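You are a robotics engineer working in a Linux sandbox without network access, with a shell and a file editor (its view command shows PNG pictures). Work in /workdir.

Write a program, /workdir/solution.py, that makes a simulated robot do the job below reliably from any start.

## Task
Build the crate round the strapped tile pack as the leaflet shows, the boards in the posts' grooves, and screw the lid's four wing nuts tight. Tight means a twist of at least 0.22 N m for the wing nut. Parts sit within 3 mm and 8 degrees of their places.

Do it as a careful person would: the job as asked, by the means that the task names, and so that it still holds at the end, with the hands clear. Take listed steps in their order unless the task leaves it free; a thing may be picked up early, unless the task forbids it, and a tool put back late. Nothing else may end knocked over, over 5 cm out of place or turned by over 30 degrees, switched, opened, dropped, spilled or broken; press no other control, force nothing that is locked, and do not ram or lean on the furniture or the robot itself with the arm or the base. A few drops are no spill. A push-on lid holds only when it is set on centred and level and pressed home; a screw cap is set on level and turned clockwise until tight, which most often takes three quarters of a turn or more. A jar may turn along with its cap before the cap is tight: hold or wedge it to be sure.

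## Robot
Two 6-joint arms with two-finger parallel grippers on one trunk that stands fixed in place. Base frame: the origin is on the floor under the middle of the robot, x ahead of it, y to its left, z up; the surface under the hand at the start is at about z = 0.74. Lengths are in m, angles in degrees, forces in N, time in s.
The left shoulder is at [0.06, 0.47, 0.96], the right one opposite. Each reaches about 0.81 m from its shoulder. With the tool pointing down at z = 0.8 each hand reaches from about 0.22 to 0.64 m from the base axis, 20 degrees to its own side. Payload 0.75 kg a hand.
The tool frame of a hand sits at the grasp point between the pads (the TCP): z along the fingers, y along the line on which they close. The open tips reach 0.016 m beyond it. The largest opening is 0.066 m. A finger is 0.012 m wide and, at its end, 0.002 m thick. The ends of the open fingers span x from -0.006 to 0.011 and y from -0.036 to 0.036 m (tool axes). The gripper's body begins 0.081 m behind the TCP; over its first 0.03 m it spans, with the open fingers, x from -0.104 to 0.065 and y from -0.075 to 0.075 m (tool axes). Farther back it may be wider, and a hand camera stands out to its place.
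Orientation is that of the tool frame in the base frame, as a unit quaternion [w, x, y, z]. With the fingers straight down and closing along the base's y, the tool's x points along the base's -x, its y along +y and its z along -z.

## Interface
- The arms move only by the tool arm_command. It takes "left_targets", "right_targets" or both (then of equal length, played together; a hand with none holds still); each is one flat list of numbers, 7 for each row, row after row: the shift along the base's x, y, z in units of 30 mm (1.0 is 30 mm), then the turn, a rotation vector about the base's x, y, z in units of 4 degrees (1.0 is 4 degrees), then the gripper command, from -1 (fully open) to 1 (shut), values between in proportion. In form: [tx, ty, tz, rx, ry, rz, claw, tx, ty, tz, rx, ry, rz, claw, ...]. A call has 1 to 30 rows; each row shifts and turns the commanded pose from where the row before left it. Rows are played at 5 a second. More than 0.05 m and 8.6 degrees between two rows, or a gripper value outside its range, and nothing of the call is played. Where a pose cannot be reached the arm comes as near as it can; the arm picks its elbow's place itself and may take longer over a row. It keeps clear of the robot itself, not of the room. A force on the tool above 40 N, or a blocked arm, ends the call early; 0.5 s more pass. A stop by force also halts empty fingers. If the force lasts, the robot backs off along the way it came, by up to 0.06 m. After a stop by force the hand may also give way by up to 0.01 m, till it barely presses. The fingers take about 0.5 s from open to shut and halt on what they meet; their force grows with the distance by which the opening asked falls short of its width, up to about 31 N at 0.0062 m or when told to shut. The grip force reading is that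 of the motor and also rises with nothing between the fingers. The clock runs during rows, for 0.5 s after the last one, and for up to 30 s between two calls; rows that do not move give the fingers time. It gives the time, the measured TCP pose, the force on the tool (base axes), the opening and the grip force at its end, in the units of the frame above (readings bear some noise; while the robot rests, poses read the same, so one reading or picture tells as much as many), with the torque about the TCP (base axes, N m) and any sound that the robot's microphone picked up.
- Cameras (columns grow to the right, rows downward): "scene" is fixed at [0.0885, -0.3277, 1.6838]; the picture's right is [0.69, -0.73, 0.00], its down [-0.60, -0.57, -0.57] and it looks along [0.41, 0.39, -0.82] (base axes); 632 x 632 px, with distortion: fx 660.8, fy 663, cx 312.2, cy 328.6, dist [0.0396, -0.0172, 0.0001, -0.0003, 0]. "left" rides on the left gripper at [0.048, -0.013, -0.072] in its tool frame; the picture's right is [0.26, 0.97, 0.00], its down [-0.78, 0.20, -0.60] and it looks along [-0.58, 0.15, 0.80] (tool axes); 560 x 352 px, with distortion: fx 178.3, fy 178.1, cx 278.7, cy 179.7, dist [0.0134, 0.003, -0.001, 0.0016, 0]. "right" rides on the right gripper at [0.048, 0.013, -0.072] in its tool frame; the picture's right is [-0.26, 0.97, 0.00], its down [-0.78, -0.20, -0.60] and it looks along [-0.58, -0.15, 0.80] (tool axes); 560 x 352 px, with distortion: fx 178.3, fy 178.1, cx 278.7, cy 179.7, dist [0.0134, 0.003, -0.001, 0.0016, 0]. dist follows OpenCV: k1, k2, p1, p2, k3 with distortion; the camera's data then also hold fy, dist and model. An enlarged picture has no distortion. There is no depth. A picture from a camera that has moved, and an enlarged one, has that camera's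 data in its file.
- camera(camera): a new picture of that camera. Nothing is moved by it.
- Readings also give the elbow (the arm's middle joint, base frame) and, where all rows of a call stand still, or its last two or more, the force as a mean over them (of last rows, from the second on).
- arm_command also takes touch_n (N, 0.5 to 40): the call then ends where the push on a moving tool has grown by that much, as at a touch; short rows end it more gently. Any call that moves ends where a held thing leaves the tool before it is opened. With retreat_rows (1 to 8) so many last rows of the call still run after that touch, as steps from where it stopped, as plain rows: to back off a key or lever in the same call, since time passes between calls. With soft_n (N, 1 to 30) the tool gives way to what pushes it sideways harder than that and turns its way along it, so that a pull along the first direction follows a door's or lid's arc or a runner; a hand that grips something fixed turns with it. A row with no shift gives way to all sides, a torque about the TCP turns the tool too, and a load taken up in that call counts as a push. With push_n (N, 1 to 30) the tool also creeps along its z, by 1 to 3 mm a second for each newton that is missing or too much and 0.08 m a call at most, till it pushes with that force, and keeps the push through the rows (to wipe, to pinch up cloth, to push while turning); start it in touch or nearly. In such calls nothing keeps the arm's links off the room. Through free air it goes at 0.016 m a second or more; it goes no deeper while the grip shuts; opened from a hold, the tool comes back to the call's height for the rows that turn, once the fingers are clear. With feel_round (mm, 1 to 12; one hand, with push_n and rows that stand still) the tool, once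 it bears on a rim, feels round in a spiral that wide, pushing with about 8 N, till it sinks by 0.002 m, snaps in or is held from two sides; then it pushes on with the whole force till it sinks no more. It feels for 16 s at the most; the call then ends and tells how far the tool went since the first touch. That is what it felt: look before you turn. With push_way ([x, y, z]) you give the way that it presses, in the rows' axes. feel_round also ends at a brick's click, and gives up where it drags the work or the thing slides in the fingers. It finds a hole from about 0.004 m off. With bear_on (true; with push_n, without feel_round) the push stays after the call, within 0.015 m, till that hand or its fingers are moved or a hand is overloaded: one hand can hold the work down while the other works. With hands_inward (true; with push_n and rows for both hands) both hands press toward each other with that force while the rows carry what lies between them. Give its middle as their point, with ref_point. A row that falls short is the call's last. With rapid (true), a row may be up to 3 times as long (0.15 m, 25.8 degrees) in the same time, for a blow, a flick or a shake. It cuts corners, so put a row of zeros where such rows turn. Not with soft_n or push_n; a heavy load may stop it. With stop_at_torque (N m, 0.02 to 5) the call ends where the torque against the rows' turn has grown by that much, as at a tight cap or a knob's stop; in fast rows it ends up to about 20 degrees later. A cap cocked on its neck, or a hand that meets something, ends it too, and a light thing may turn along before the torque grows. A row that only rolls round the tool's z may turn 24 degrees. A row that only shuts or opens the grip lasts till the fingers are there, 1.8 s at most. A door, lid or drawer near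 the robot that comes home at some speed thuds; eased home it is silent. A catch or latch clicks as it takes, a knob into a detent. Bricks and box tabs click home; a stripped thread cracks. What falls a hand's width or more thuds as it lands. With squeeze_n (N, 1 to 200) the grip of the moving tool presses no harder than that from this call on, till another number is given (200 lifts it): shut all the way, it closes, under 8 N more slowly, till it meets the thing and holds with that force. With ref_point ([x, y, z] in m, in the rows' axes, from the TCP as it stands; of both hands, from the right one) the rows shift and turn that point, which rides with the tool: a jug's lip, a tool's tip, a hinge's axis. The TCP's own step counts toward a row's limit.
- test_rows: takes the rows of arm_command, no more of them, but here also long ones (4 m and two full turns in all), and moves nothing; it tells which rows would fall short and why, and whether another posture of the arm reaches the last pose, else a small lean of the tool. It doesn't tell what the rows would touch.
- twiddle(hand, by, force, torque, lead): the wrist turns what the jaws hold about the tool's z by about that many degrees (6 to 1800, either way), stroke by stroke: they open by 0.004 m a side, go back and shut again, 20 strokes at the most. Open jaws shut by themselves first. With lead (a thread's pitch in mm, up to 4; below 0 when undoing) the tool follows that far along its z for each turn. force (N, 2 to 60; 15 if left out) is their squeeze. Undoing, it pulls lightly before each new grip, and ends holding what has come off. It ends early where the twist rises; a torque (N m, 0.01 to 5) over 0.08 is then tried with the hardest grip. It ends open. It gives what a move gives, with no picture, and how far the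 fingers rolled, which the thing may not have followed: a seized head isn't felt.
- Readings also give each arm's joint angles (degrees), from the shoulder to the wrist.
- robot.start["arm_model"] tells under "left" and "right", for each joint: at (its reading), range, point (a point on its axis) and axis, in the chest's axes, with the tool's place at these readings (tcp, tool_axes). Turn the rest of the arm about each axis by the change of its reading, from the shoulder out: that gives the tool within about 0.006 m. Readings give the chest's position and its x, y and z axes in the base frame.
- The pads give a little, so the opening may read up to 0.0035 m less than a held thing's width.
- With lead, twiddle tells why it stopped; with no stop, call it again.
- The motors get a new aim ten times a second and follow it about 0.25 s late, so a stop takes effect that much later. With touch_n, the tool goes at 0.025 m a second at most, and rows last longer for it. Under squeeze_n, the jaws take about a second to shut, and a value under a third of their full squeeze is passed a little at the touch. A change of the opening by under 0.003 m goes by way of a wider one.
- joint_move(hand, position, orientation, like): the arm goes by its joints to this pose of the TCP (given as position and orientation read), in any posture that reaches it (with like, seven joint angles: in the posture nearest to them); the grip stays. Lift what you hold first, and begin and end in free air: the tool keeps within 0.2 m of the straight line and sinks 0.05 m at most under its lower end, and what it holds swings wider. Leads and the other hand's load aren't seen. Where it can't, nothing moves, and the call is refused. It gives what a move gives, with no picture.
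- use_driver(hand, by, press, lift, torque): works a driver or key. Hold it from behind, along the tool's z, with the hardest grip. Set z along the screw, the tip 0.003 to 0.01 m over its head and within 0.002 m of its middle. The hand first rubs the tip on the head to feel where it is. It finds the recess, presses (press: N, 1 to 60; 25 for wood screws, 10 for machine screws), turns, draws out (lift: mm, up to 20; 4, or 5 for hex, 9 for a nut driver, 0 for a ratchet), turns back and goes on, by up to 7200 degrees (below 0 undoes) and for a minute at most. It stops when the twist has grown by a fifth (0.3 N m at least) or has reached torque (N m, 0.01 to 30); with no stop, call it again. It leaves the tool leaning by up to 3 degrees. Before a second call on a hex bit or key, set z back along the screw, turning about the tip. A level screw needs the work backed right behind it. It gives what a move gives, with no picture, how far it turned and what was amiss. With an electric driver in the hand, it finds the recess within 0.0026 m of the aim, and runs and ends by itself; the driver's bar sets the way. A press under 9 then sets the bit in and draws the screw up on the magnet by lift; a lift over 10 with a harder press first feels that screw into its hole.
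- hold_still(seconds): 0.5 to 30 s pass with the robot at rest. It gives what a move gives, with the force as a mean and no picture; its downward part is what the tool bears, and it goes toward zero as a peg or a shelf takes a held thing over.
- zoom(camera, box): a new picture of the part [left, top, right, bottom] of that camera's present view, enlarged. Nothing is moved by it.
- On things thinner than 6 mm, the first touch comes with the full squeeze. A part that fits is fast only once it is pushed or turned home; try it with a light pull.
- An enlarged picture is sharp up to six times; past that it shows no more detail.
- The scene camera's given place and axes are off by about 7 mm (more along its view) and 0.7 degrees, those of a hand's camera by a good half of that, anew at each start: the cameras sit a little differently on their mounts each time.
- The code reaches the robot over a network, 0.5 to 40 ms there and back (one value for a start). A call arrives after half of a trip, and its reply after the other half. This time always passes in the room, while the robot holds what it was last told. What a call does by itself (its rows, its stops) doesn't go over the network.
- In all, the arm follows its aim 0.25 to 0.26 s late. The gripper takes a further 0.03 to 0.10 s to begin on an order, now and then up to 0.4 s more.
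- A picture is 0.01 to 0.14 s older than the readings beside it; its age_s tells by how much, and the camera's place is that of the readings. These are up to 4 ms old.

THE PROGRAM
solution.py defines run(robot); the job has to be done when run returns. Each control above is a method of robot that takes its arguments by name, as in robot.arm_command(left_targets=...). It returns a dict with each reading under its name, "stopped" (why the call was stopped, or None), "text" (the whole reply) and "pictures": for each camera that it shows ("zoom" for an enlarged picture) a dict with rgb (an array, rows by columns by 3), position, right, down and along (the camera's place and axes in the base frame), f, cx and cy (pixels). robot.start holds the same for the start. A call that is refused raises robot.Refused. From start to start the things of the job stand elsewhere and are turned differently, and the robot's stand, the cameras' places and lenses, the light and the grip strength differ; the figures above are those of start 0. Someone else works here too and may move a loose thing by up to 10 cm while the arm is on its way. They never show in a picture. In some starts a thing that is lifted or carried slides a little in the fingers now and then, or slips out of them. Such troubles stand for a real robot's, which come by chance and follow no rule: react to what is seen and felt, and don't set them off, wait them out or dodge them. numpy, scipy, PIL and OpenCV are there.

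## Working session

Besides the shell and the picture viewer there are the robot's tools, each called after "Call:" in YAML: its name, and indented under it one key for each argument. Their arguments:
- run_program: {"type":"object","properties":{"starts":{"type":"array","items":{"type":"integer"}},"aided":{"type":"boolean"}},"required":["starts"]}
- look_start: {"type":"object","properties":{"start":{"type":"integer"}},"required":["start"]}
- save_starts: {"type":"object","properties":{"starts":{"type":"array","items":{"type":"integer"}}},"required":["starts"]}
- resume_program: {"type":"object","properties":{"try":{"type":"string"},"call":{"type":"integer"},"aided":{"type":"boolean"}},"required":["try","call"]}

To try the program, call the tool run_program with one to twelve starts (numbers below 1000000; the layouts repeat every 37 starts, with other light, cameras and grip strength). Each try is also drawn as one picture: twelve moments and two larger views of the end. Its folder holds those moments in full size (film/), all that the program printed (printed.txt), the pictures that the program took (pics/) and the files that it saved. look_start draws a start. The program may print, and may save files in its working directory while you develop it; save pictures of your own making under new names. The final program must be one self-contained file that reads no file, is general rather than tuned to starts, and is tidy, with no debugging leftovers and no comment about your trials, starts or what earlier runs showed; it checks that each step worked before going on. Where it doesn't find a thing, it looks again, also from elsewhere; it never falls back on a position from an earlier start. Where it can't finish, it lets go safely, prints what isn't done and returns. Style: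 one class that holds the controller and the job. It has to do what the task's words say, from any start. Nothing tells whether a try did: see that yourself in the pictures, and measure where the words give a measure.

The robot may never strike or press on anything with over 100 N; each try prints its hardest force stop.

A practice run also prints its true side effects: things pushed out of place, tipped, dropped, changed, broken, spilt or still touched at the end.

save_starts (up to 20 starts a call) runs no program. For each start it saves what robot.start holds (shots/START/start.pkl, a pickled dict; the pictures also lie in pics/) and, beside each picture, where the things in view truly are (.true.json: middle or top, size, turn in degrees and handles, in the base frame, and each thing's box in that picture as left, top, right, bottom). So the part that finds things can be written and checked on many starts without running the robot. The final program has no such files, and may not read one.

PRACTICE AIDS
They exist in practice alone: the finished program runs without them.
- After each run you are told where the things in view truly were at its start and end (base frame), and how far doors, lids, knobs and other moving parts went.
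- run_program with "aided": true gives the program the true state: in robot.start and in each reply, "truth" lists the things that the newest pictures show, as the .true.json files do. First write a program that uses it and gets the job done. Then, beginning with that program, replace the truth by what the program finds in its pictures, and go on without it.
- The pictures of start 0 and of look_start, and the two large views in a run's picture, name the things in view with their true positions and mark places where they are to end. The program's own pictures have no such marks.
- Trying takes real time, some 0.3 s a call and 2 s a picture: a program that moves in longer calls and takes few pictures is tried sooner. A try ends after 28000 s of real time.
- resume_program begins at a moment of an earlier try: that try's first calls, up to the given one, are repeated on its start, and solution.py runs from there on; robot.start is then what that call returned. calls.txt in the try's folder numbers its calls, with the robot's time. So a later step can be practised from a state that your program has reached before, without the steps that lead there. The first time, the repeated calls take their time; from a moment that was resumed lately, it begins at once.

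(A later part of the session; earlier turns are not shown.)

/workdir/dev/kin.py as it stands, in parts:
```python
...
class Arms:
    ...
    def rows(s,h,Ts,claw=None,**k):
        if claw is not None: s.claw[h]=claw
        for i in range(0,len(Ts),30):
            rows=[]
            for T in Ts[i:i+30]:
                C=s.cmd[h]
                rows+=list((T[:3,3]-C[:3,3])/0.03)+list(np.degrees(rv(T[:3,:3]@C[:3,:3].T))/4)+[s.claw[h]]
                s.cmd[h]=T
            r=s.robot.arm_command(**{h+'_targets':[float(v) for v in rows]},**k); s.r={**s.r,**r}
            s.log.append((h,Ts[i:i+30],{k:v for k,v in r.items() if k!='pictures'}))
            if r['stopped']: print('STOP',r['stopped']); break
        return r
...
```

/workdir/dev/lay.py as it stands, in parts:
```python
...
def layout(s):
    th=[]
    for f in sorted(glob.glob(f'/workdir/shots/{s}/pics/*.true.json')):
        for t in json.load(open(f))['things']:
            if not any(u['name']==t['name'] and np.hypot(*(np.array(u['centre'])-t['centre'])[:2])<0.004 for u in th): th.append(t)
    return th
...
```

View /workdir/dev/a.png

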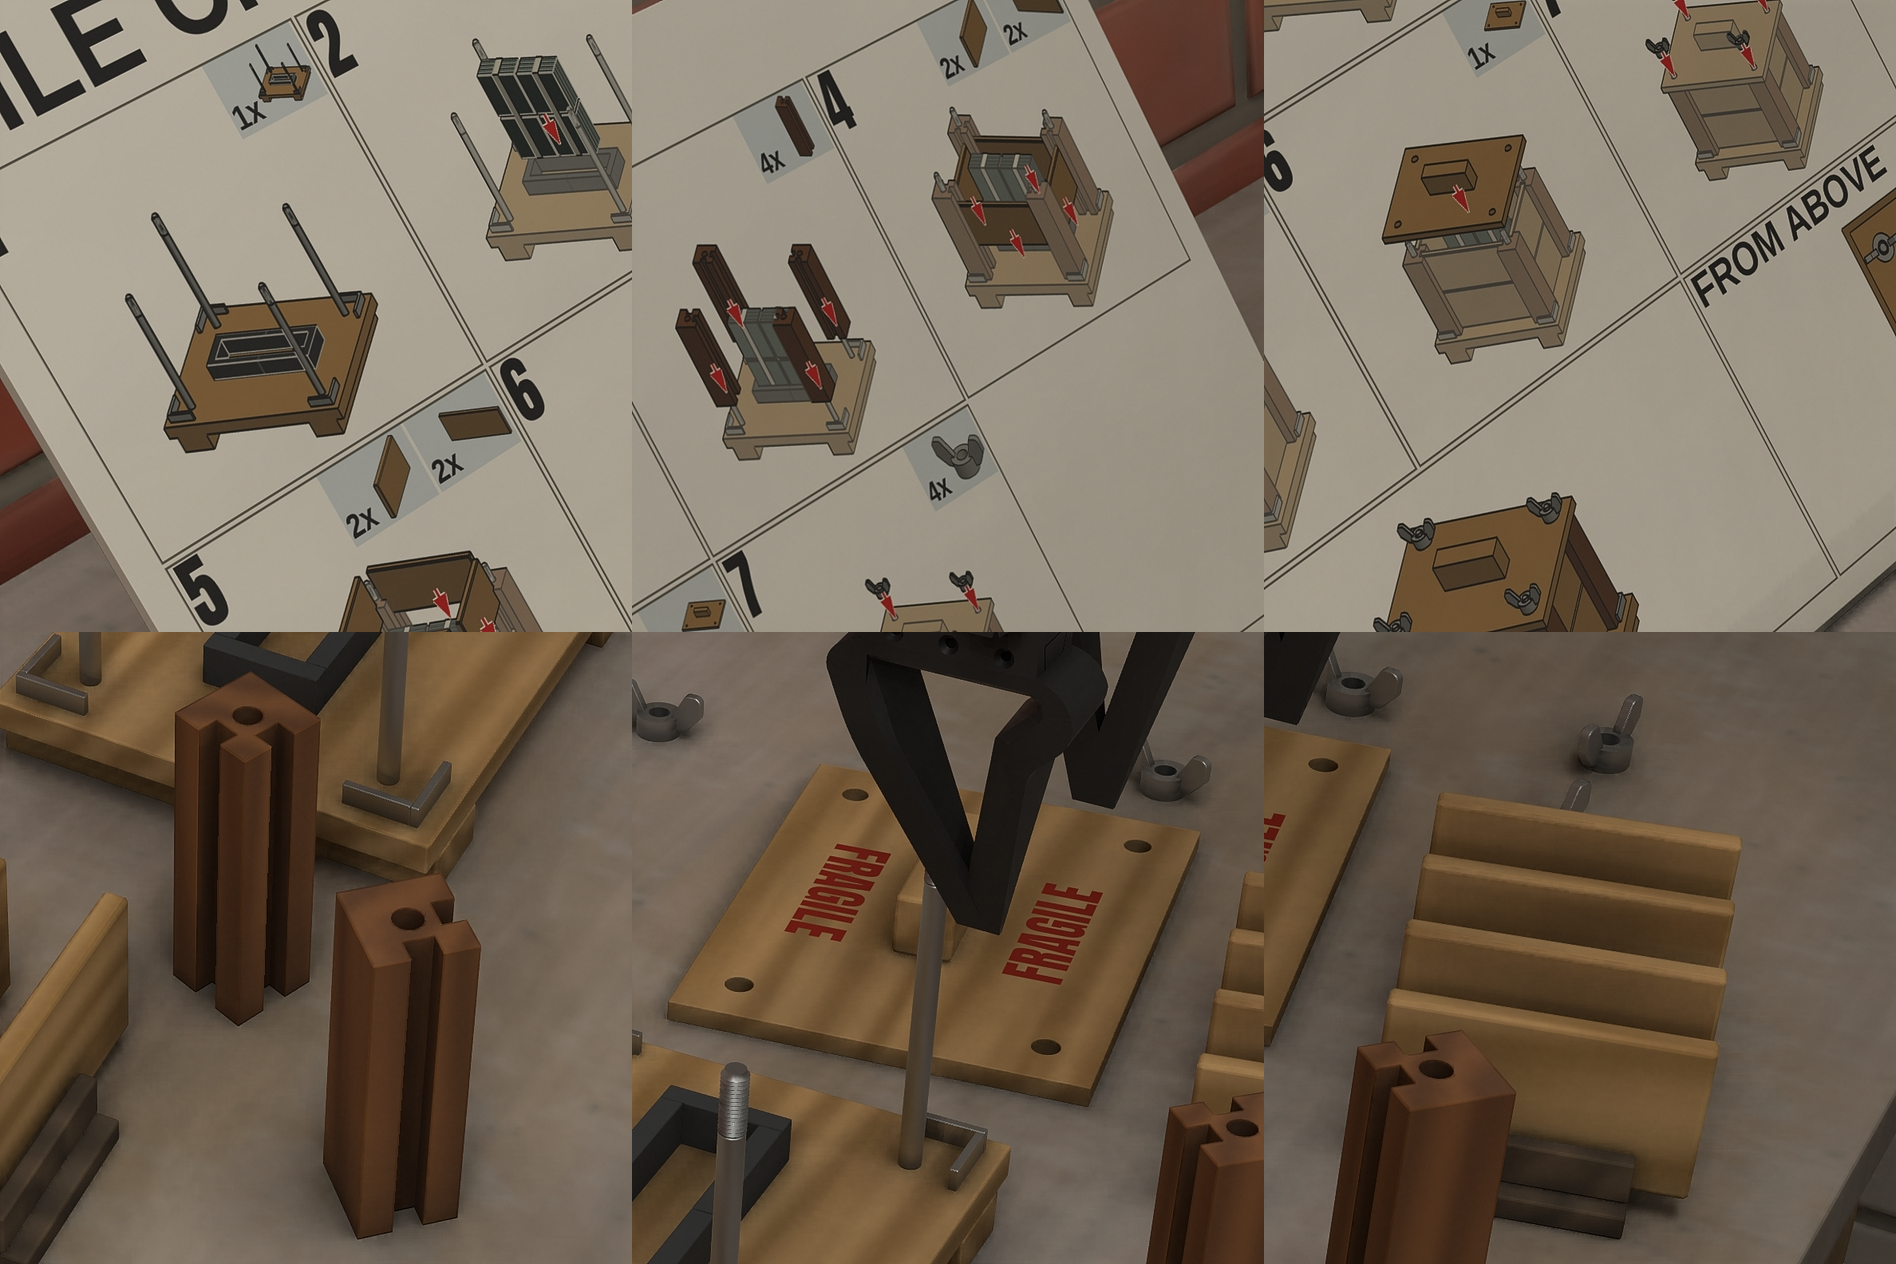

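```bash
cd /workdir/dev; python - <<'E'
import pickle,json,numpy as np
from lay import layout
np.set_printoptions(precision=4,suppress=True,linewidth=200)
for s in range(0,37):
    st=pickle.load(open(f'../shots/{s}/start.pkl','rb')); L=layout(s)
    b=[t for t in L if t['name']=='crate base'][0]
    p=st['pictures']; am=st['arm_model']['left']
    if s==0: print(am); print({k:v for k,v in p['left'].items() if k!='rgb'})
    print(s,b['foot_top_z'],st['chest position'],round(p['left']['f'],1),np.array(p['scene']['position']),p['scene']['f'],sorted({tuple(t['size']) for t in L})==sorted({tuple(t['size']) for t in layout(0)}),np.array(st['left_position']),np.array(st['right_position']))
E
```

```text
{'at': [31.45, 8.32, 0.0, 82.1, -0.01, 90.22, 31.35], 'range': [[-175.0, 175.0], [-104.0, 70.0], [0.0, 0.0], [2.0, 178.0], [-175.0, 175.0], [-105.0, 126.0], [-175.0, 175.0]], 'point': [[0.06, 0.47, -0.048], [0.06, 0.47, 0.0], [0.06, 0.47, 0.0], [0.1473, 0.4166, 0.2882], [0.3179, 0.3123, 0.2867], [0.4033, 0.2601, 0.286], [0.4023, 0.2607, 0.1813]], 'axis': [[0.0, 0.0, -1.0], [0.5217, 0.8531, 0.0], [0.0, 0.0, 0.0], [0.5217, 0.8531, 0.0], [-0.8531, 0.5217, 0.0074], [0.5217, 0.8531, 0.0003], [0.0095, -0.0061, 0.9999]], 'slides': [False, False, False, False, False, False, False], 'tcp': [0.4014, 0.2613, 0.0863], 'tool_axes': [[-1.0, 0.0008, 0.0087], [0.0009, 1.0, 0.0061], [-0.0087, 0.0061, -0.9999]]}
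{'position': array([0.3527, 0.2485, 1.1196]), 'right': array([-0.2545,  0.9671,  0.009 ]), 'down': array([0.7809, 0.1999, 0.5919]), 'along': array([ 0.5706,  0.1577, -0.806 ]), 'f': 178.3, 'cx': 278.7, 'cy': 179.7, 'fy': 178.1, 'dist': array([ 0.0134,  0.003 , -0.001 ,  0.0016,  0.    ]), 'model': 'radial', 'age_s': 0.034}
0 [0.74, 0.891] [0.0002, -0.0002, 0.9599] 178.3 [ 0.0885 -0.3277  1.6838] 660.8 True [0.4014 0.2612 1.0465] [ 0.3433 -0.0824  0.9997]
1 [0.74, 0.891] [0.0002, 0.0001, 0.9601] 178.3 [0.1044 0.5887 1.7669] 616.1 True [0.3539 0.3177 1.0813] [ 0.3506 -0.0483  1.008 ]
2 [0.74, 0.891] [-0.0, -0.0, 0.9599] 178.3 [-0.3812  0.857   2.1811] 861.5 True [0.3349 0.1167 1.0334] [ 0.3623 -0.2095  1.0498]
3 [0.74, 0.891] [-0.0, -0.0001, 0.96] 178.3 [ 0.1854 -0.6543  1.5813] 575.7 True [0.3183 0.1554 1.0701] [ 0.2799 -0.0782  1.0679]
4 [0.74, 0.891] [-0.0, 0.0001, 0.96] 178.3 [-0.171   0.9612  2.2925] 861.5 True [0.3614 0.2111 1.0529] [ 0.3832 -0.1674  0.9674]
5 [0.74, 0.891] [0.0001, 0.0, 0.9599] 178.3 [-0.0182  0.7109  1.7337] 639.9 True [0.3607 0.6715 0.9794] [ 0.36   -0.2139  1.0501]
6 [0.74, 0.891] [-0.0, 0.0001, 0.9603] 178.3 [ 0.1751 -0.3732  1.9163] 526.6 True [0.3289 0.1315 1.0152] [ 0.4276 -0.2384  1.0006]
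7 [0.74, 0.891] [0.0, -0.0, 0.9598] 178.3 [0.0915 0.7602 1.3724] 735.9 True [0.3303 0.1284 1.0111] [ 0.3227 -0.1467  1.024 ]
8 [0.74, 0.891] [-0.0001, 0.0, 0.9598] 178.3 [0.0821 0.8287 1.4642] 712.3 True [0.2734 0.0966 1.0755] [ 0.2669 -0.1147  1.0868]
9 [0.74, 0.891] [0.0001, 0.0, 0.9599] 178.3 [0.1643 0.7439 1.4495] 772.4 True [0.326  0.1383 0.9994] [ 0.2725 -0.0993  1.0676]
10 [0.74, 0.891] [0.0001, 0.0, 0.9602] 178.3 [-0.0385  0.7558  1.9313] 861.5 True [0.2814 0.0734 1.0758] [ 0.372  -0.1914  1.0292]
11 [0.74, 0.891] [-0.0001, 0.0001, 0.96] 178.3 [0.3142 0.8081 1.4677] 601.3 True [0.2627 0.123  1.0837] [ 0.3441 -0.0819  1.0136]
12 [0.74, 0.891] [-0.0, -0.0, 0.96] 178.3 [0.3243 0.8082 1.5523] 620.2 True [0.3703 0.1941 0.997 ] [ 0.4006 -0.1187  0.9658]
13 [0.74, 0.891] [0.0, -0.0, 0.9599] 178.3 [0.2898 0.7044 1.6581] 589.2 True [0.3572 0.3004 1.005 ] [ 0.3479 -0.066   1.0228]
14 [0.74, 0.891] [-0.0001, -0.0002, 0.96] 178.3 [0.1206 1.0197 1.4649] 715.7 True [0.3062 0.1787 1.0973] [ 0.3488 -0.0602  0.9916]
15 [0.74, 0.891] [0.0, 0.0001, 0.9601] 178.3 [-0.3684  0.6066  2.3296] 861.5 True [0.2788 0.0818 1.0902] [ 0.371  -0.1929  1.0286]
16 [0.74, 0.891] [0.0002, 0.0001, 0.9598] 178.3 [ 0.2734 -0.4408  1.7196] 641.9 True [0.3356 0.2504 1.071 ] [ 0.3508 -0.0462  1.0183]
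17 [0.74, 0.891] [-0.0, 0.0001, 0.9599] 178.3 [ 0.0533 -0.6727  1.6263] 614.6 True [0.3376 0.107  0.9897] [ 0.3825 -0.1677  0.9673]
18 [0.74, 0.891] [0.0001, -0.0, 0.9601] 178.3 [0.2242 0.6074 1.6934] 669.6 True [0.4027 0.1133 0.9667] [ 0.4057 -0.2478  1.0227]
19 [0.74, 0.891] [-0.0, 0.0, 0.96] 178.3 [-0.6089  1.1216  1.8001] 861.5 True [0.3313 0.1235 1.0191] [ 0.3222 -0.1477  1.0635]
20 [0.74, 0.891] [-0.0001, 0.0001, 0.96] 178.3 [-0.3975  0.7334  2.2275] 861.5 True [0.288  0.0363 1.0498] [ 0.336  -0.2496  1.0729]
21 [0.74, 0.891] [-0.0001, -0.0001, 0.9599] 178.3 [0.1235 0.7212 1.8507] 842.9 True [0.3444 0.0822 0.9662] [ 0.3728 -0.1897  1.0134]
22 [0.74, 0.891] [-0.0, 0.0001, 0.9599] 178.3 [ 0.1468 -0.1878  1.8414] 514.3 True [0.3617 0.2111 1.0495] [ 0.3464 -0.0723  1.0014]
23 [0.74, 0.891] [0.0, 0.0001, 0.9601] 178.3 [-0.1549  0.7011  1.9422] 810.9 True [0.4294 0.3677 1.0672] [ 0.3505 -0.0475  1.0029]
24 [0.74, 0.891] [0.0, -0.0, 0.9599] 178.3 [-0.436   0.8615  2.1917] 861.5 True [0.3629 0.2093 1.0589] [ 0.3429 -0.0886  1.0369]
25 [0.74, 0.891] [0.0, -0.0002, 0.9599] 178.3 [0.1261 0.8425 1.3999] 633.7 True [0.4213 0.3158 1.0491] [ 0.2808 -0.0717  1.0702]
26 [0.74, 0.891] [-0.0001, 0.0, 0.96] 178.3 [0.0771 0.9018 2.2204] 861.5 True [0.3452 0.078  0.9661] [ 0.3377 -0.2474  1.0832]
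27 [0.74, 0.891] [-0.0, 0.0, 0.9602] 178.3 [0.0489 0.4496 1.7527] 613.2 True [0.3283 0.1341 1.0291] [ 0.3101 -0.1715  1.0801]
28 [0.74, 0.891] [-0.0001, -0.0, 0.96] 178.3 [0.2655 1.1578 1.5672] 861.5 True [0.3345 0.118  1.003 ] [ 0.3317 -0.1226  0.9878]
29 [0.74, 0.891] [-0.0001, -0.0001, 0.9601] 178.3 [-0.174  -0.6908  2.0442] 721.4 True [0.3439 0.0869 1.0415] [ 0.3558 -0.2204  1.0351]
30 [0.74, 0.891] [-0.0001, 0.0001, 0.96] 178.3 [ 0.0868 -0.6961  2.0042] 861.5 True [0.3883 0.1553 0.9677] [ 0.3842 -0.2382  1.0136]
31 [0.74, 0.891] [-0.0001, -0.0, 0.96] 178.3 [-0.3462  1.1677  1.9716] 861.5 True [0.3565 0.2192 1.0465] [ 0.3991 -0.1245  0.9666]
32 [0.74, 0.891] [-0.0001, -0.0, 0.9601] 178.3 [-0.3553  0.9942  2.0875] 861.5 True [0.3311 0.1258 0.9979] [ 0.3255 -0.1396  1.0477]
33 [0.74, 0.891] [0.0, -0.0, 0.9601] 178.3 [-0.4339  0.8839  2.2027] 861.5 True [0.2722 0.0997 1.07  ] [ 0.2766 -0.0865  1.0516]
34 [0.74, 0.891] [0.0001, 0.0001, 0.96] 178.3 [-0.2424  0.9455  2.2205] 861.5 True [0.3308 0.1262 1.0189] [ 0.2773 -0.0842  1.0595]
35 [0.74, 0.891] [0.0, 0.0, 0.9599] 178.3 [0.3299 0.7599 1.5047] 677.7 True [0.3808 0.1732 0.966 ] [ 0.3923 -0.1423  0.9663]
36 [0.74, 0.891] [0.0002, 0.0, 0.9599] 178.3 [ 0.336  -0.6743  1.6628] 536.8 True [0.3437 0.6944 0.981 ] [ 0.3534 -0.2242  1.0588]
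```

```bash
mkdir -p /workdir/src; cd /workdir/src; cat > a_geometry.py <<'E'
"""Builds the tile crate with two soft arms, guided by the hand cameras."""
import itertools
from types import SimpleNamespace as Record

import cv2
import numpy as np

MM = 0.001
DEG = np.pi / 180
UP = np.array([0.0, 0.0, 1.0])
TABLE = 0.74
HANDS = ("left", "right")
OTHER = {"left": "right", "right": "left"}

SHOULDER = {"left": np.array([0.06, 0.47, 0.96]), "right": np.array([0.06, -0.47, 0.96])}
JOINT_SIGNS = {"left": np.array([-1, 1, 1, -1, 1, -1]), "right": np.ones(6)}
UPPER_ARM, FOREARM, HAND_LENGTH, ARM_BEND = 0.30585, 0.3, 0.1997, np.arctan2(0.05955, 0.3)
JOINT_LOW = np.array([-150, -95, 12, -120, 12, -166]) * DEG
JOINT_HIGH = np.array([150, 66, 165, 120, 120, 166]) * DEG


# ---------------------------------------------------------------- poses and arm kinematics

def rotation(vector):
    return cv2.Rodrigues(np.asarray(vector, float))[0]


def rotation_vector(R):
    """Rotation vector of R, exact also for very small turns."""
    v = np.array([R[2, 1] - R[1, 2], R[0, 2] - R[2, 0], R[1, 0] - R[0, 1]]) / 2
    return v if np.linalg.norm(v) < 1e-3 and np.trace(R) > 0 else cv2.Rodrigues(R)[0].ravel()


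def turn_y(a):
    c, s = np.cos(a), np.sin(a)
    return np.array([[c, 0, s], [0, 1, 0], [-s, 0, c]])


def turn_z(a):
    c, s = np.cos(a), np.sin(a)
    return np.array([[c, -s, 0], [s, c, 0], [0, 0, 1]])


def pose(place=(0, 0, 0), R=None):
    T = np.eye(4)
    T[:3, 3] = place
    if R is not None:
        T[:3, :3] = R
    return T


def inverse(T):
    return pose(-T[:3, :3].T @ T[:3, 3], T[:3, :3].T)


def apply(T, points):
    return np.asarray(points) @ T[:3, :3].T + T[:3, 3]


def raised(T, height):
    return pose(UP * height) @ T


def on_table(x, y, yaw):
    return pose([x, y, TABLE], turn_z(yaw))


def yaw_of(T):
    return np.arctan2(T[1, 0], T[0, 0])


def wrapped(angle, period=2 * np.pi):
    return (angle + period / 2) % period - period / 2


def unit(v):
    return v / np.linalg.norm(v)


def small_pose(x):
    return pose(x[:3], rotation(x[3:]))


def pose_change(T):
    return np.r_[T[:3, 3], rotation_vector(T[:3, :3])]


def between(A, B, share):
    turn = rotation_vector(B[:3, :3] @ A[:3, :3].T)
    return pose(A[:3, 3] + (B[:3, 3] - A[:3, 3]) * share, rotation(turn * share) @ A[:3, :3])


def apart(A, B):
    """Distance and angle between two poses."""
    x = pose_change(inverse(A) @ B)
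    return np.linalg.norm(x[:3]), np.linalg.norm(x[3:])


def pointing(place, heading, tilt):
    """Tool pose whose fingers point down, leaning by tilt toward the heading."""
    return pose(place, turn_z(heading) @ turn_y(np.pi - tilt))


def arm_chain(hand, q):
    """Tool pose, elbow, wrist and the six joint axes at the joint angles q."""
    waist = turn_z(q[0])
    elbow = SHOULDER[hand] + (waist @ turn_y(q[1] + ARM_BEND))[:, 2] * UPPER_ARM
    forearm = waist @ turn_y(q[1] + q[2])
    wrist = elbow + forearm[:, 2] * FOREARM
    rolled = forearm @ turn_z(q[3])
    R = rolled @ turn_y(q[4]) @ turn_z(q[5])
    axes = np.array([UP, waist[:, 1], waist[:, 1], forearm[:, 2], rolled[:, 1], R[:, 2]])
    return pose(wrist + R[:, 2] * HAND_LENGTH, R), elbow, wrist, axes


def tool_at(hand, q):
    return arm_chain(hand, q)[0]


def joints_for(hand, T):
    """Elbow-up joint angles for the tool pose T; the arm is stretched toward a pose that is too far."""
    wrist = T[:3, 3] - HAND_LENGTH * T[:3, 2] - SHOULDER[hand]
    d = np.clip(np.linalg.norm(wrist), 0.02, UPPER_ARM + FOREARM - 1e-6)
    lean = np.arctan2(np.hypot(wrist[0], wrist[1]), wrist[2])
    waist = np.arctan2(wrist[1], wrist[0])
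    shoulder = lean - np.arccos((UPPER_ARM ** 2 + d * d - FOREARM ** 2) / (2 * UPPER_ARM * d)) - ARM_BEND
    pitch = lean + np.arccos((FOREARM ** 2 + d * d - UPPER_ARM ** 2) / (2 * FOREARM * d))
    M = (turn_z(waist) @ turn_y(pitch)).T @ T[:3, :3]
    return np.array([waist, shoulder, pitch - shoulder, np.arctan2(M[1, 2], M[0, 2]),
                     np.arccos(np.clip(M[2, 2], -1, 1)), np.arctan2(M[2, 1], -M[2, 0])])


def reading_pose(reply, hand):
    w, *v = reply[hand + "_orientation"]
    return pose(reply[hand + "_position"], rotation(unit(np.array(v)) * 2 * np.arctan2(np.linalg.norm(v), w)))


def picture_pose(picture):
    u, _, vt = np.linalg.svd(np.array([picture["right"], picture["down"], picture["along"]]).T)
    return pose(picture["position"], u @ vt)
E
cd ../dev; python - <<'E'
import pickle,numpy as np,sys
sys.path.insert(0,'../src')
from a_geometry import *
np.set_printoptions(precision=5,suppress=True)
for h in HANDS:
    X=[]
    for s in range(37):
        st=pickle.load(open(f'../shots/{s}/start.pkl','rb'))
        X.append(inverse(reading_pose(st,h))@picture_pose(st['pictures'][h]))
    X=np.array(X); print(X.mean(0),X.std(0).max()); print(rotation_vector(X.mean(0)[:3,:3]))
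E
```

```text
[[ 0.25605 -0.77586 -0.57661  0.04825]
 [ 0.96666  0.20531  0.153   -0.01286]
 [-0.00032 -0.59656  0.80257 -0.07285]
 [ 0.       0.       0.       1.     ]] 0.0011652556541309
[-0.54385 -0.41813  1.26432]
[[-0.2561  -0.77586 -0.57659  0.04828]
 [ 0.96665 -0.20534 -0.15305  0.0128 ]
 [ 0.00035 -0.59656  0.80257 -0.07237]
 [ 0.       0.       0.       1.     ]] 0.0013427159828970781
[-0.44777 -0.58249  1.75925]
```

```bash
cd /workdir/dev; python - <<'E'
import pickle,numpy as np,sys
sys.path.insert(0,'../src')
from a_geometry import *
np.set_printoptions(precision=5,suppress=True,linewidth=200)
for h in HANDS:
    X=[]
    for s in range(37):
        st=pickle.load(open(f'../shots/{s}/start.pkl','rb'))
        X.append(inverse(reading_pose(st,h))@picture_pose(st['pictures'][h]))
    X=np.array(X); print(X.std(0)); print(X[:,2,3])
res=pickle.load(open('fits.pkl','rb'))
for run in ('005_start8','005_start13'):
  for h in HANDS:
    X=np.array([inverse(reading_pose(r,h))@picture_pose(p) for (ru,hh,T,r,p,_,s) in res if ru==run and hh==h]); print(run,h,X.mean(0)[:3,3],X.std(0)[:3,3],rotation_vector(X.mean(0)[:3,:3]))
E
```

```text
[[0.00096 0.00075 0.00102 0.00075]
 [0.00025 0.00109 0.00114 0.00061]
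 [0.00117 0.00106 0.00079 0.00031]
 [0.      0.      0.      0.     ]]
[-0.07278 -0.07306 -0.07294 -0.07293 -0.07289 -0.07305 -0.07276 -0.07295 -0.07284 -0.07315 -0.07283 -0.07313 -0.07273 -0.07296 -0.07311 -0.07275 -0.07282 -0.07288 -0.07282 -0.07272 -0.07266 -0.07285
 -0.07132 -0.07307 -0.07301 -0.07297 -0.07297 -0.07325 -0.07289 -0.07303 -0.07279 -0.07243 -0.07245 -0.07316 -0.07273 -0.07286 -0.0729 ]
[[0.00106 0.00082 0.00105 0.00052]
 [0.00028 0.00113 0.00121 0.00043]
 [0.00134 0.00098 0.00073 0.00061]
 [0.      0.      0.      0.     ]]
[-0.07239 -0.07284 -0.07249 -0.07265 -0.07262 -0.06892 -0.07233 -0.07232 -0.07262 -0.07244 -0.07242 -0.07244 -0.07256 -0.07254 -0.07244 -0.07269 -0.07271 -0.0725  -0.07272 -0.07269 -0.07221 -0.07243
 -0.07253 -0.07267 -0.07244 -0.07235 -0.07279 -0.07204 -0.07225 -0.07259 -0.0726  -0.07175 -0.07235 -0.07225 -0.07225 -0.07233 -0.0724 ]
005_start8 left [ 0.04818 -0.0121  -0.0729 ] [0.00046 0.00025 0.00029] [-0.54331 -0.41856  1.26621]
005_start8 right [ 0.04831  0.01304 -0.07254] [0.00024 0.00019 0.00022] [-0.44832 -0.5836   1.76056]
005_start13 left [ 0.04889 -0.01262 -0.07312] [0.00025 0.00049 0.00025] [-0.54334 -0.41899  1.26497]
005_start13 right [ 0.04854  0.01284 -0.07265] [0.00019 0.00024 0.00015] [-0.44724 -0.58264  1.75979]
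```

```bash
cd /workdir/src; cat > b_shapes.py <<'E'


# ---------------------------------------------------------------- shapes of the parts (given in mm)

def rectangle(x0, x1, y0, y1):
    return [(x0, y0), (x1, y0), (x1, y1), (x0, y1)]


def prism(corners, z0, z1):
    """Edges of an upright prism."""
    sides = list(zip(corners, corners[1:] + corners[:1]))
    return ([(*a, z, *b, z) for a, b in sides for z in (z0, z1)] + [(*a, z0, *a, z1) for a in corners])


def circle(x, y, z, radius, count=16):
    """A level circle as short tangents."""
    angles = np.arange(count) * 2 * np.pi / count
    return [(x + radius * c + 0.1 * s, y + radius * s - 0.1 * c, z, x + radius * c - 0.1 * s, y + radius * s + 0.1 * c, z)
            for c, s in zip(np.cos(angles), np.sin(angles))]


def solid(x0, x1, y0, y1, z0, z1):
    return (min(x0, x1), min(y0, y1), min(z0, z1), max(x0, x1), max(y0, y1), max(z0, z1))


def make_shape(edges, solids, spacing, rods=()):
    """Points along the edges with their directions, the solid boxes, and upright cylinders (x, y, z0, z1, r)."""
    edges = np.array(edges, float) * MM
    span = edges[:, 3:] - edges[:, :3]
    length = np.linalg.norm(span, axis=1)
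    counts = np.maximum(1, np.round(length / (spacing * MM))).astype(int)
    index = np.repeat(np.arange(len(edges)), counts)
    share = np.concatenate([(np.arange(n) + 0.5) / n for n in counts])
    solids = np.array(solids, float) * MM
    low, high = solids[:, :3].min(0), solids[:, 3:].max(0)
    return Record(points=edges[index, :3] + span[index] * share[:, None], tangents=(span / length[:, None])[index],
                  solids=solids, rods=np.array(rods, float).reshape(-1, 5) * MM, spacing=spacing * MM,
                  low=low, high=high, centre=(low + high) / 2, radius=np.linalg.norm(high - low) / 2,
                  corners=np.array(list(itertools.product(*zip(low, high)))))


def base_shape():
    edges = (prism(rectangle(-100, 100, -80, 80), 16.5, 27.9) + prism(rectangle(-58.5, 58.5, -21, 21), 28, 43.8)
             + prism(rectangle(-50.7, 50.7, -13.1, 13.1), 28, 43.8))
    solids, rods = [solid(-100, 100, -80, 80, 16.5, 27.9)], []
    for a in (-1, 1):
        edges += prism(rectangle(a * 59.6, a * 92.3, -79.8, 79.8), 0, 16.5)
        solids += [solid(a * 59.6, a * 92.3, -79.8, 79.8, 0, 16.5), solid(-58.5, 58.5, a * 13.1, a * 21, 27, 43.8),
                   solid(a * 50.7, a * 58.5, -21, 21, 27, 43.8)]
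        for b in (-1, 1):
            x, y = 75 * a, 55 * b
            bracket = [(-8, 15.7), (15.7, 15.7), (15.7, -8), (18.4, -8), (18.4, 18.4), (-8, 18.4)]
            edges += prism([(x + a * u, y + b * v) for u, v in bracket], 28, 35.5) + circle(x, y, 151, 3, 8)
            solids += [solid(x - 2.6, x + 2.6, y - 2.6, y + 2.6, 28, 150),
                       solid(x - 8 * a, x + 18.4 * a, y + 15.7 * b, y + 18.4 * b, 27, 35.5),
                       solid(x + 15.7 * a, x + 18.4 * a, y - 8 * b, y + 18.4 * b, 27, 35.5)]
            rods.append((x, y, 28, 149, 3.7))
    return make_shape(edges, solids, 3, rods)


SHAPES = {"base": base_shape()}
E
cat > c_vision.py <<'E'


# ---------------------------------------------------------------- fitting shapes to pictures

def make_view(picture, camera):
    """An undistorted picture with its colour gradients and the camera's pose."""
    lab = cv2.cvtColor(picture["rgb"].astype(np.float32) / 255, cv2.COLOR_RGB2Lab)
    smooth = cv2.GaussianBlur(lab, (0, 0), 0.6)
    return Record(rgb=picture["rgb"], lab=lab, camera=camera, focal=picture["f"], screens=[],
                  gx=cv2.Sobel(smooth, -1, 1, 0, scale=1 / 8), gy=cv2.Sobel(smooth, -1, 0, 1, scale=1 / 8),
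                  middle=np.array([picture["cx"], picture["cy"]]), size=np.array(lab.shape[1::-1]))


def pixels(view, points):
    """Pixels of points that are given in the camera's axes."""
    return view.middle + view.focal * points[..., :2] / np.maximum(points[..., 2:], 1e-3)


def blocked(points, eye, solids, shrink):
    """Which sight lines from the eye to the points pass through one of the boxes."""
    ray = points - eye
    ray[np.abs(ray) < 1e-9] = 1e-9
    t0 = (solids[None, :, :3] + shrink - eye) / ray[:, None]
    t1 = (solids[None, :, 3:] - shrink - eye) / ray[:, None]
    near, far = np.minimum(t0, t1).max(2), np.maximum(t0, t1).min(2)
    return ((near < far) & (near < 1) & (far > 0)).any(1)


def outline(shape, eye):
    """Edge points and directions of a shape, with the flanks of its cylinders as seen from the eye."""
    points, tangents = [shape.points], [shape.tangents]
    for x, y, z0, z1, radius in shape.rods:
        way = eye[:2] - [x, y]
        flank = np.arccos(min(radius / np.hypot(*way), 1))
        heights = np.arange(z0 + shape.spacing / 2, z1, shape.spacing)
        for a in np.arctan2(way[1], way[0]) + np.array([-flank, flank]):
            points.append(np.c_[np.tile([x + radius * np.cos(a), y + radius * np.sin(a)], (len(heights), 1)), heights])
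            tangents.append(np.tile(UP, (len(heights), 1)))
    return np.vstack(points), np.vstack(tangents)


def seen_edges(view, shape, T, others=()):
    """The edge points of a shape at T that the view shows: their places, pixels and normals in the picture."""
    M = inverse(view.camera) @ T
    eye = inverse(M)[:3, 3]
    points, tangents = outline(shape, eye)
    local = apply(M, points)
    uv = pixels(view, local)
    along = pixels(view, local + tangents @ M[:3, :3].T * 1e-4) - uv
    length = np.linalg.norm(along, axis=1) + 1e-12
    keep = (local[:, 2] > 0.01) & (uv > 2).all(1) & (uv < view.size - 3).all(1)
    keep &= length * local[:, 2] > 0.15e-4 * view.focal
    keep[keep] = ~blocked(points[keep], eye, shape.solids, 0.15 * MM)
    for other in itertools.chain(view.screens, others):
        N = inverse(other.T) @ T
        start, end = apply(N, eye), apply(N, shape.centre)
        share = np.clip((other.shape.centre - start) @ (end - start) / ((end - start) @ (end - start)), 0, 1)
        if np.linalg.norm(start + share * (end - start) - other.shape.centre) < other.shape.radius + shape.radius:
            keep[keep] = ~blocked(apply(N, points[keep]), start, other.shape.solids, 0.15 * MM)
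    normals = np.c_[-along[:, 1], along[:, 0]] / length[:, None]
    return Record(points=points[keep], local=local[keep], uv=uv[keep], normals=normals[keep], R=M[:3, :3])


def edge_peaks(view, seen, reach):
    """Offsets and strengths of the picture's edges along the normals of the seen points."""
    steps = np.arange(-reach - 1, reach + 2)
    grid = (seen.uv[:, None] + seen.normals[:, None] * steps[None, :, None]).astype(np.float32)
    gx, gy = (cv2.remap(g, grid, None, cv2.INTER_LINEAR) for g in (view.gx, view.gy))
    nx, ny = seen.normals[:, 0, None, None], seen.normals[:, 1, None, None]
    across, along = np.linalg.norm(gx * nx + gy * ny, axis=2), np.linalg.norm(gy * nx - gx * ny, axis=2)
    before, here, after = across[:, :-2], across[:, 1:-1], across[:, 2:]
    peak = (here >= before) & (here > after)
    offsets = steps[1:-1] + np.where(peak, 0.5 * (before - after) / np.minimum(before - 2 * here + after, -1e-6), 0)
    strength = np.maximum(here - 1.5 * along[:, 1:-1], 0) * peak
    return offsets, strength ** 2 / (strength ** 2 + 4)


def fit_shape(views, shape, T, spread, reaches=(8, 4, 2, 2), others=(), prior=None):
    """Moves a shape from T until its edges lie on those of the views.

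    spread is how far it may lie from the prior pose: three shifts and three turns about its middle, in its own axes.
    The result has the pose, the share of the edge points that were found, their count and the information matrix.
    """
    middle = pose(shape.centre)
    prior = T if prior is None else prior
    stiffness = 1 / np.asarray(spread, float) ** 2
    for reach in reaches:
        slopes, offsets, strengths = [], [], []
        for view in views:
            seen = seen_edges(view, shape, T, others)
            if len(seen.points):
                n, local = seen.normals, seen.local
                a = np.c_[n, -(n * local[:, :2]).sum(1) / local[:, 2]] * view.focal / local[:, 2:] @ seen.R
                slopes.append(np.c_[a, np.cross(seen.points - shape.centre, a)])
                offset, strength = edge_peaks(view, seen, reach)
                offsets.append(offset)
                strengths.append(strength)
        if not slopes:
            return Record(T=T, score=0.0, count=0, information=np.zeros((6, 6)))
        J, offset, strength = np.vstack(slopes), np.vstack(offsets), np.vstack(strengths)
        x, home = np.zeros(6), pose_change(inverse(T @ middle) @ prior @ middle)
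        for sigma in np.geomspace(reach * 0.6, max(0.5, reach * 0.15), 6):
            weight = strength * np.exp(-(offset - (J @ x)[:, None]) ** 2 / (2 * sigma ** 2))
            total = weight.sum(1)
            trust = total / (total + 0.3) / (4 * sigma ** 2)
            information = J.T @ (J * trust[:, None])
            pull = J.T @ (trust * (weight * offset).sum(1) / (total + 1e-9))
            x = np.linalg.solve(information + np.diag(stiffness), pull + stiffness * home)
        T = T @ middle @ small_pose(x) @ inverse(middle)
    found = (strength * np.exp(-(offset - (J @ x)[:, None]) ** 2 / (2 * 0.8 ** 2))).max(1)
    return Record(T=T, score=found.mean(), count=len(found), information=information)


def edge_layers(gx, gy, blur):
    """For eight directions, how much more edge there is near each pixel than round about."""
    layers = []
    for k in range(8):
        c, s = np.float32(np.cos(k * np.pi / 8)), np.float32(np.sin(k * np.pi / 8))
        g = np.maximum(np.linalg.norm(gx * c + gy * s, axis=2) - 1.5 * np.linalg.norm(gy * c - gx * s, axis=2), 0)
        edge = cv2.GaussianBlur(cv2.dilate(g * g / (g * g + 9), np.ones((3, 3))), (0, 0), blur)
        layers.append(edge - 0.7 * cv2.blur(edge, (31, 31)))
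    return np.array(layers)


def layer_of(normals):
    return np.round(np.arctan2(normals[:, 1], normals[:, 0]) / (np.pi / 8)).astype(int) % 8


def slid_poses(view, shape, T, radius, others=(), count=3):
    """The poses, turned about the camera by up to radius pixels, at which the shape lies best on the picture."""
    seen = seen_edges(view, shape, T, others)
    if not len(seen.points):
        return []
    layers = np.pad(edge_layers(view.gx, view.gy, 2.0), ((0, 0), (radius, radius), (radius, radius)))
    votes = np.zeros((2 * radius + 1,) * 2, np.float32)
    for (u, v), k in zip(np.round(seen.uv).astype(int), layer_of(seen.normals)):
        votes += layers[k, v:v + 2 * radius + 1, u:u + 2 * radius + 1]
    rows, columns = np.nonzero(votes == cv2.dilate(votes, np.ones((9, 9))))
    start, poses = seen.uv.mean(0) - view.middle, []
    for i in np.argsort(-votes[rows, columns])[:count]:
        end = start + [columns[i] - radius, rows[i] - radius]
        turn = np.cross(unit(np.r_[start, view.focal]), unit(np.r_[end, view.focal]))
        poses.append(view.camera @ pose(R=rotation(turn)) @ inverse(view.camera) @ T)
    return poses
E
cat > d_control.py <<'E'


# ---------------------------------------------------------------- the controller and the job

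class CrateBuilder:
    """Controls the two arms and builds the crate. Poses are true ones in the base frame, unless named as read."""

    def __init__(self, robot):
        self.robot = robot
        self.arms = {}
        for hand in HANDS:
            read = reading_pose(robot.start, hand)
            stated = inverse(read) @ picture_pose(robot.start["pictures"][hand])
            self.arms[hand] = Record(aim=read, claw=-1.0, offsets=np.zeros(6), stated_mount=stated, mount=stated,
                                     trim=np.zeros((3, 6)), lean=np.zeros(6), load=0.0, held=None)
        self.sightings = []
        self.note(robot.start)

    # ------------------------------------------------------------ readings and motion

    def note(self, reply):
        """Takes in the readings of a reply."""
        for hand, arm in self.arms.items():
            arm.read = joints_for(hand, reading_pose(reply, hand))
            arm.gap = reply[hand + "_finger_gap"]
        return reply

    def joints(self, hand):
        return self.arms[hand].read + self.arms[hand].offsets

    def tool(self, hand):
        return tool_at(hand, self.joints(hand))

    def lead(self, hand, q, ways):
        """How far the aim of each joint must lie ahead of it to overcome weight and friction when it moves that way."""
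        arm = self.arms[hand]
        sag = np.array([0, -1.2, -0.45, 0, 0, 0]) * DEG
        friction = np.array([0.2, 0.9, 0.45, 0.18, 0.3, 0.15]) * DEG
        return sag + ways * friction + arm.trim[np.sign(ways).astype(int), np.arange(6)]

    def send(self, aims, **options):
        """Plays lists of aims, in read poses, and returns why the robot stopped, if it did."""
        for first in range(0, max(map(len, aims.values())), 30):
            targets = {}
            for hand, poses in aims.items():
                arm, rows = self.arms[hand], []
                for T in poses[first:first + 30]:
                    rows += [*(T - arm.aim)[:3, 3] / 0.03, *rotation_vector(T[:3, :3] @ arm.aim[:3, :3].T) / (4 * DEG), arm.claw]
                    arm.aim = T
                targets[hand + "_targets"] = [float(v) for v in rows]
            reply = self.note(self.robot.arm_command(**targets, **options))
            if reply["stopped"]:
                return reply["stopped"]
        return None

    def aims_along(self, hand, path, rests=0):
        """Aims that carry the joints along a path of joint angles."""
        arm = self.arms[hand]
        path = np.vstack([self.joints(hand), path])
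        steps = np.diff(path, axis=0)
        moving = np.abs(steps).sum(0) > 0.025 * DEG
        ways = np.sign(np.vstack([steps[:1], steps])) * moving
        aims = [q - arm.offsets + self.lead(hand, q, way) for q, way in zip(path, ways)]
        arm.lean = ways[-1]
        if np.abs(aims[-1] - aims[-2]).max() < 0.5 * DEG:
            eased = aims[-1] - np.array([0, 0.4 * DEG * (arm.lean[1] or 1), 0, 0, 0, 0])
            aims.insert(-1, eased)
        return [tool_at(hand, q) for q in aims + aims[-1:] * rests]

    def follow(self, paths, rests=0, **options):
        """Moves one or both arms along paths of joint angles."""
        aims = {hand: self.aims_along(hand, path, rests) for hand, path in paths.items()}
        count = max(map(len, aims.values()))
        return self.send({hand: poses + poses[-1:] * (count - len(poses)) for hand, poses in aims.items()}, **options)

    def straight_path(self, hand, goal, step=0.03):
        start = self.tool(hand)
        distance, angle = apart(start, goal)
        count = int(np.ceil(max(distance / step, angle / (6.5 * DEG), 1e-3)))
        return [joints_for(hand, between(start, goal, (k + 1) / count)) for k in range(count)]

    def joint_path(self, hand, start, goal):
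        shares = np.linspace(0, 1, 13)
        poses = [tool_at(hand, start + (goal - start) * s) for s in shares]
        longest = np.max([apart(a, b) for a, b in zip(poses, poses[1:])], axis=0) * 12
        count = int(np.ceil(max(longest[0] / 0.036, longest[1] / (6.8 * DEG), 1e-3)))
        return [start + (goal - start) * (k + 1) / count for k in range(count)]

    def settle(self, hand, goal, tolerance=0.4 * MM, point=(0, 0, 0), tries=6):
        """Corrects the pose in free air until the point of the tool is where it should be."""
        arm, wanted = self.arms[hand], joints_for(hand, goal)
        for _ in range(tries):
            now = self.tool(hand)
            if np.linalg.norm(apply(now, point) - apply(goal, point)) < tolerance and apart(now, goal)[1] < 15 * tolerance:
                return True
            self.follow({hand: [wanted]}, rests=1)
            self.learn_lead(hand, wanted)
        return False

    def learn_lead(self, hand, wanted):
        arm = self.arms[hand]
        short = np.clip(wanted - self.joints(hand), -DEG, DEG)
        arm.trim[arm.lean.astype(int), np.arange(6)] += 0.8 * short * np.abs(arm.lean)
        arm.trim[0] = (arm.trim[1] + arm.trim[-1]) / 2

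    def set_gap(self, hand, gap, **options):
        arm = self.arms[hand]
        arm.claw = float(np.clip(1 - 2 * gap / 0.066, -1, 1))
        return self.send({hand: [arm.aim]}, **options)

    def resume_aim(self, hand, T=None):
        """Sets the robot's aim outright, so that it is known again."""
        arm = self.arms[hand]
        q = self.joints(hand) if T is None else joints_for(hand, T)
        arm.aim = tool_at(hand, q - arm.offsets + self.lead(hand, q, np.zeros(6)))
        turn = rotation_vector(arm.aim[:3, :3])
        angle = np.linalg.norm(turn)
        self.note(self.robot.joint_move(hand=hand, position=arm.aim[:3, 3].tolist(),
                                        orientation=[float(np.cos(angle / 2)), *(turn / angle * np.sin(angle / 2)).tolist()]))

    # ------------------------------------------------------------ cameras and calibration

    def camera(self, hand):
        return self.tool(hand) @ self.arms[hand].mount

    def snap(self, hand, points, margin=0.01):
        """An enlarged picture from a hand's camera that covers the points."""
        arm, lens = self.arms[hand], self.robot.start["pictures"][hand]
        size = np.array(lens["rgb"].shape[1::-1])
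        local = apply(inverse(self.camera(hand)), points)
        depth = np.maximum(local[:, 2:], 0.02)
        low = ((local[:, :2] - margin) / depth).min(0) * lens["f"] + [lens["cx"], lens["cy"]]
        high = ((local[:, :2] + margin) / depth).max(0) * lens["f"] + [lens["cx"], lens["cy"]]
        low, high = np.clip(low, 0, size), np.clip(high, 0, size)
        half = size * np.clip(((high - low) / size).max(), 1 / 6, 1) / 2
        middle = np.clip((low + high) / 2, half, size - half)
        box = [int(v) for v in np.round(np.r_[middle - half, middle + half])]
        picture = self.robot.zoom(camera=hand, box=box)["pictures"]["zoom"]
        arm.read = joints_for(hand, picture_pose(picture) @ inverse(arm.stated_mount))
        view = make_view(picture, self.camera(hand))
        view.hand, view.read = hand, arm.read
        return view

    def viewpoint(self, hand, eye, target, roll=0.0, off_axis=22 * DEG):
        """Tool pose that has the camera at the eye and the target in the part of its picture above the fingers."""
        way = unit(np.asarray(target, float) - eye)
        outward = np.asarray(eye)[:2] - SHOULDER[hand][:2]
        level = turn_z(np.arctan2(outward[1], outward[0]) + np.pi / 2)[:, 0]
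        side = unit(level - way * (level @ way))
        R = np.array([np.cross(side, way), side, way]).T @ turn_z(roll) @ turn_y(off_axis)
        return pose(eye - R @ self.arms[hand].mount[:3, 3], R)

    def calibrate(self, base):
        """Fits each arm's joint offsets and camera mount, and the base's place, to the sightings of the base."""
        middle = pose(SHAPES["base"].centre)
        spread = np.r_[np.tile([3 * DEG] * 6 + [4 * MM, 4 * MM, 8 * MM] + [0.45 * DEG] * 3, 2), 0.02, 0.02, 0.1]

        def misfit(x):
            T = base @ pose([*x[24:26], 0], turn_z(x[26])) @ middle
            errors = []
            for sighting in self.sightings:
                own = x[12 * HANDS.index(sighting.hand):]
                mount = self.arms[sighting.hand].stated_mount @ small_pose(own[6:12])
                seen = tool_at(sighting.hand, sighting.read + own[:6]) @ mount @ sighting.M @ middle
                errors.append(sighting.weight @ pose_change(inverse(seen) @ T))
            return np.array(errors)

        x = np.zeros(27)
        for round_ in range(6):
            errors = misfit(x)
            trust = 1 / np.sqrt(1 + (errors ** 2).sum(1, keepdims=True) / 30) if round_ > 1 else 1
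            J = np.array([((misfit(x + step) - errors) * trust).ravel() for step in np.eye(27) * 1e-6]).T / 1e-6
            x -= np.linalg.solve(J.T @ J + np.diag(spread ** -2), J.T @ (errors * trust).ravel() + x / spread ** 2)
        for arm, own in zip(self.arms.values(), (x[:12], x[12:24])):
            arm.offsets, arm.mount = own[:6], arm.stated_mount @ small_pose(own[6:])
        self.misfit = np.linalg.norm(misfit(x), axis=1)
        return base @ pose([*x[24:26], 0], turn_z(x[26]))

    def sight_base(self, hand, base, margin):
        """Finds the base in a picture of the hand's camera and keeps the sighting for the calibration."""
        shape = SHAPES["base"]
        view = self.snap(hand, apply(base, shape.corners), margin)
        distance = np.linalg.norm(view.camera[:3, 3] - base[:3, 3])
        fits = [fit_shape([view], shape, T, [0.02] * 3 + [0.1] * 3, (12, 6, 3, 2, 2))
                for T in slid_poses(view, shape, base, int(view.focal * 1.5 * margin / distance) + 5)]
        best = max(fits, key=lambda fit: fit.score, default=None)
        self.trace("sight", view, shape, best)
        if best is None or best.score < 0.45 or best.count < 200:
            return False
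        doubt = np.linalg.inv(best.information + np.eye(6)) * 4 + np.diag([0.2 * MM] * 3 + [0.04 * DEG] * 3) ** 2
        self.sightings.append(Record(hand=hand, read=view.read, M=inverse(view.camera) @ best.T,
                                     weight=np.linalg.cholesky(np.linalg.inv(doubt)).T))
        return True

    def trace(self, *what):
        pass
E
cat > build.sh <<'E'
cd /workdir/src; cat [a-z]_*.py > ../dev/crate.py
E
sh build.sh; cd ../dev
cat > aid.py <<'E'
import pickle,time,numpy as np,cv2
from crate import *
from PIL import Image
np.set_printoptions(precision=2,suppress=True,linewidth=200)
def tpose(t): return pose([*t['centre'][:2],t['foot_top_z'][0]],turn_z(t['yaw']*DEG))
def draw(view,shape,T,img=None,col=(0,255,0),others=(),scale=1):
    im=cv2.resize(view.rgb,None,fx=scale,fy=scale,interpolation=cv2.INTER_CUBIC) if img is None else img
    for u in seen_edges(view,shape,T,others).uv: cv2.circle(im,tuple(np.round((u+.5)*scale-.5).astype(int).tolist()),0 if scale<2 else 1,col,-1)
    return im
def save(name,ims,n):
    h=max(i.shape[0] for i in ims); w=max(i.shape[1] for i in ims)
    o=np.zeros((h*((len(ims)+n-1)//n),w*n,3),np.uint8)
    for k,i in enumerate(ims): o[h*(k//n):h*(k//n)+i.shape[0],w*(k%n):w*(k%n)+i.shape[1]]=i
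    Image.fromarray(o).save(name)
def label(im,t):
    cv2.putText(im,t,(4,16),0,0.5,(0,0,0),3); cv2.putText(im,t,(4,16),0,0.5,(255,255,0),1); return im
def slim(v): return Record(**{k:x for k,x in vars(v).items() if k not in('lab','gx','gy')})
def fat(s):
    v=make_view(dict(rgb=s.rgb,f=s.focal,cx=s.middle[0],cy=s.middle[1]),s.camera); vars(v).update(vars(s)); return v
E
cat > ../solution.py <<'E'
import sys; sys.path.insert(0,'/workdir/dev')
from aid import *
PLAN=[(0,0.36,1.17,0),(-22,0.30,1.22,35),(-20,0.45,1.10,75),(0,0.24,1.08,30),(22,0.32,1.2,-20),(18,0.44,1.09,-70),(0,0.47,1.2,-45),(0,0.46,1.08,5)]
class Dev(CrateBuilder):
    ims=[]
    def trace(s,tag,view,shape,best):
        s.ims.append(label(draw(view,shape,best.T),'%.2f %d'%(best.score,best.count)))
def run(robot):
    c=Dev(robot); truth=robot.start['truth']; base=tpose([t for t in truth if t['name']=='crate base'][0]); true0=base
    park={'left':pointing([0.26,0.62,1.08],35*DEG,0),'right':pointing([0.26,-0.62,1.08],-35*DEG,0)}
    c.follow({h:c.joint_path(h,c.joints(h),joints_for(h,park[h])) for h in HANDS})
    for h in HANDS: c.resume_aim(h)
    data=[];chk=[]
    for h in HANDS:
        sg=1 if h=='left' else -1
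        d=base[:3,3]-SHOULDER[h]; az=np.arctan2(d[1],d[0])
        for k,(a,r,z,roll) in enumerate(PLAN):
            eye=np.r_[SHOULDER[h][:2]+r*turn_z(az+sg*a*DEG)[:2,0],z]
            T=c.viewpoint(h,eye,base[:3,3]+UP*0.05,sg*roll*DEG); q=joints_for(h,T)
            st=c.follow({h:c.joint_path(h,c.joints(h),q)},rests=1)
            r0=c.arms[h].read.copy()
            rr=robot.hold_still(seconds=0.5); c.note(rr); r1=c.arms[h].read.copy()
            ok=c.sight_base(h,base,0.05 if k<2 else 0.02); r2=c.arms[h].read.copy()
            chk.append((h,r0,r1,r2))
            print(h,k,st,ok,'z%.3f'%T[2,3],q/DEG,(tool_at(h,r1)-tool_at(h,r0))[:3,3]/MM,(inverse(tool_at(h,r1))@tool_at(h,r2))[:3,3]/MM)
            base=c.calibrate(base)
            for s in (1,-1):
                q0=c.joints(h); c.follow({h:[q0+s*DEG*0.7*i for i in (1,2,3)]},rests=1)
                data.append((h,s,c.joints(h),joints_for(h,c.arms[h].aim)-c.arms[h].read))
        print(c.arms[h].offsets/DEG,pose_change(inverse(c.arms[h].stated_mount)@c.arms[h].mount)/([MM]*3+[DEG]*3))
        c.follow({h:c.joint_path(h,c.joints(h),joints_for(h,park[h]))})
    print(c.misfit,(base-true0)[:3,3]/MM)
    save('cal.png',c.ims,4)
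    for h in HANDS:
        sg=1 if h=='left' else -1
        for r,z,tilt,roll in [(0.25,1.0,0,0),(0.4,0.95,0,90),(0.52,0.95,0,0),(0.62,0.95,30,0),(0.7,0.95,45,0)]:
            if h=='right': break
            T=pointing(np.r_[SHOULDER[h][:2]+r*turn_z(-sg*50*DEG)[:2,0],z+0.02],-sg*(50-roll)*DEG,tilt*DEG)
            c.follow({h:c.joint_path(h,c.joints(h),joints_for(h,T))})
            for s in (1,-1):
                q0=c.joints(h); c.follow({h:[q0+s*DEG*0.7*i for i in (1,2,3)]},rests=1)
                data.append((h,s,c.joints(h),joints_for(h,c.arms[h].aim)-c.arms[h].read))
            for i in range(4):
                c.follow({h:[joints_for(h,T)]},rests=1); print('settle',r,(c.tool(h)-T)[:3,3]/MM,(c.joints(h)-joints_for(h,T))/DEG); c.learn_lead(h,joints_for(h,T))
    c.follow({'left':c.joint_path('left',c.joints('left'),joints_for('left',park['left']))})
    pickle.dump((data,chk,c.sightings,c.arms,base),open('data.pkl','wb'))
E
```

```text
(no output)
```

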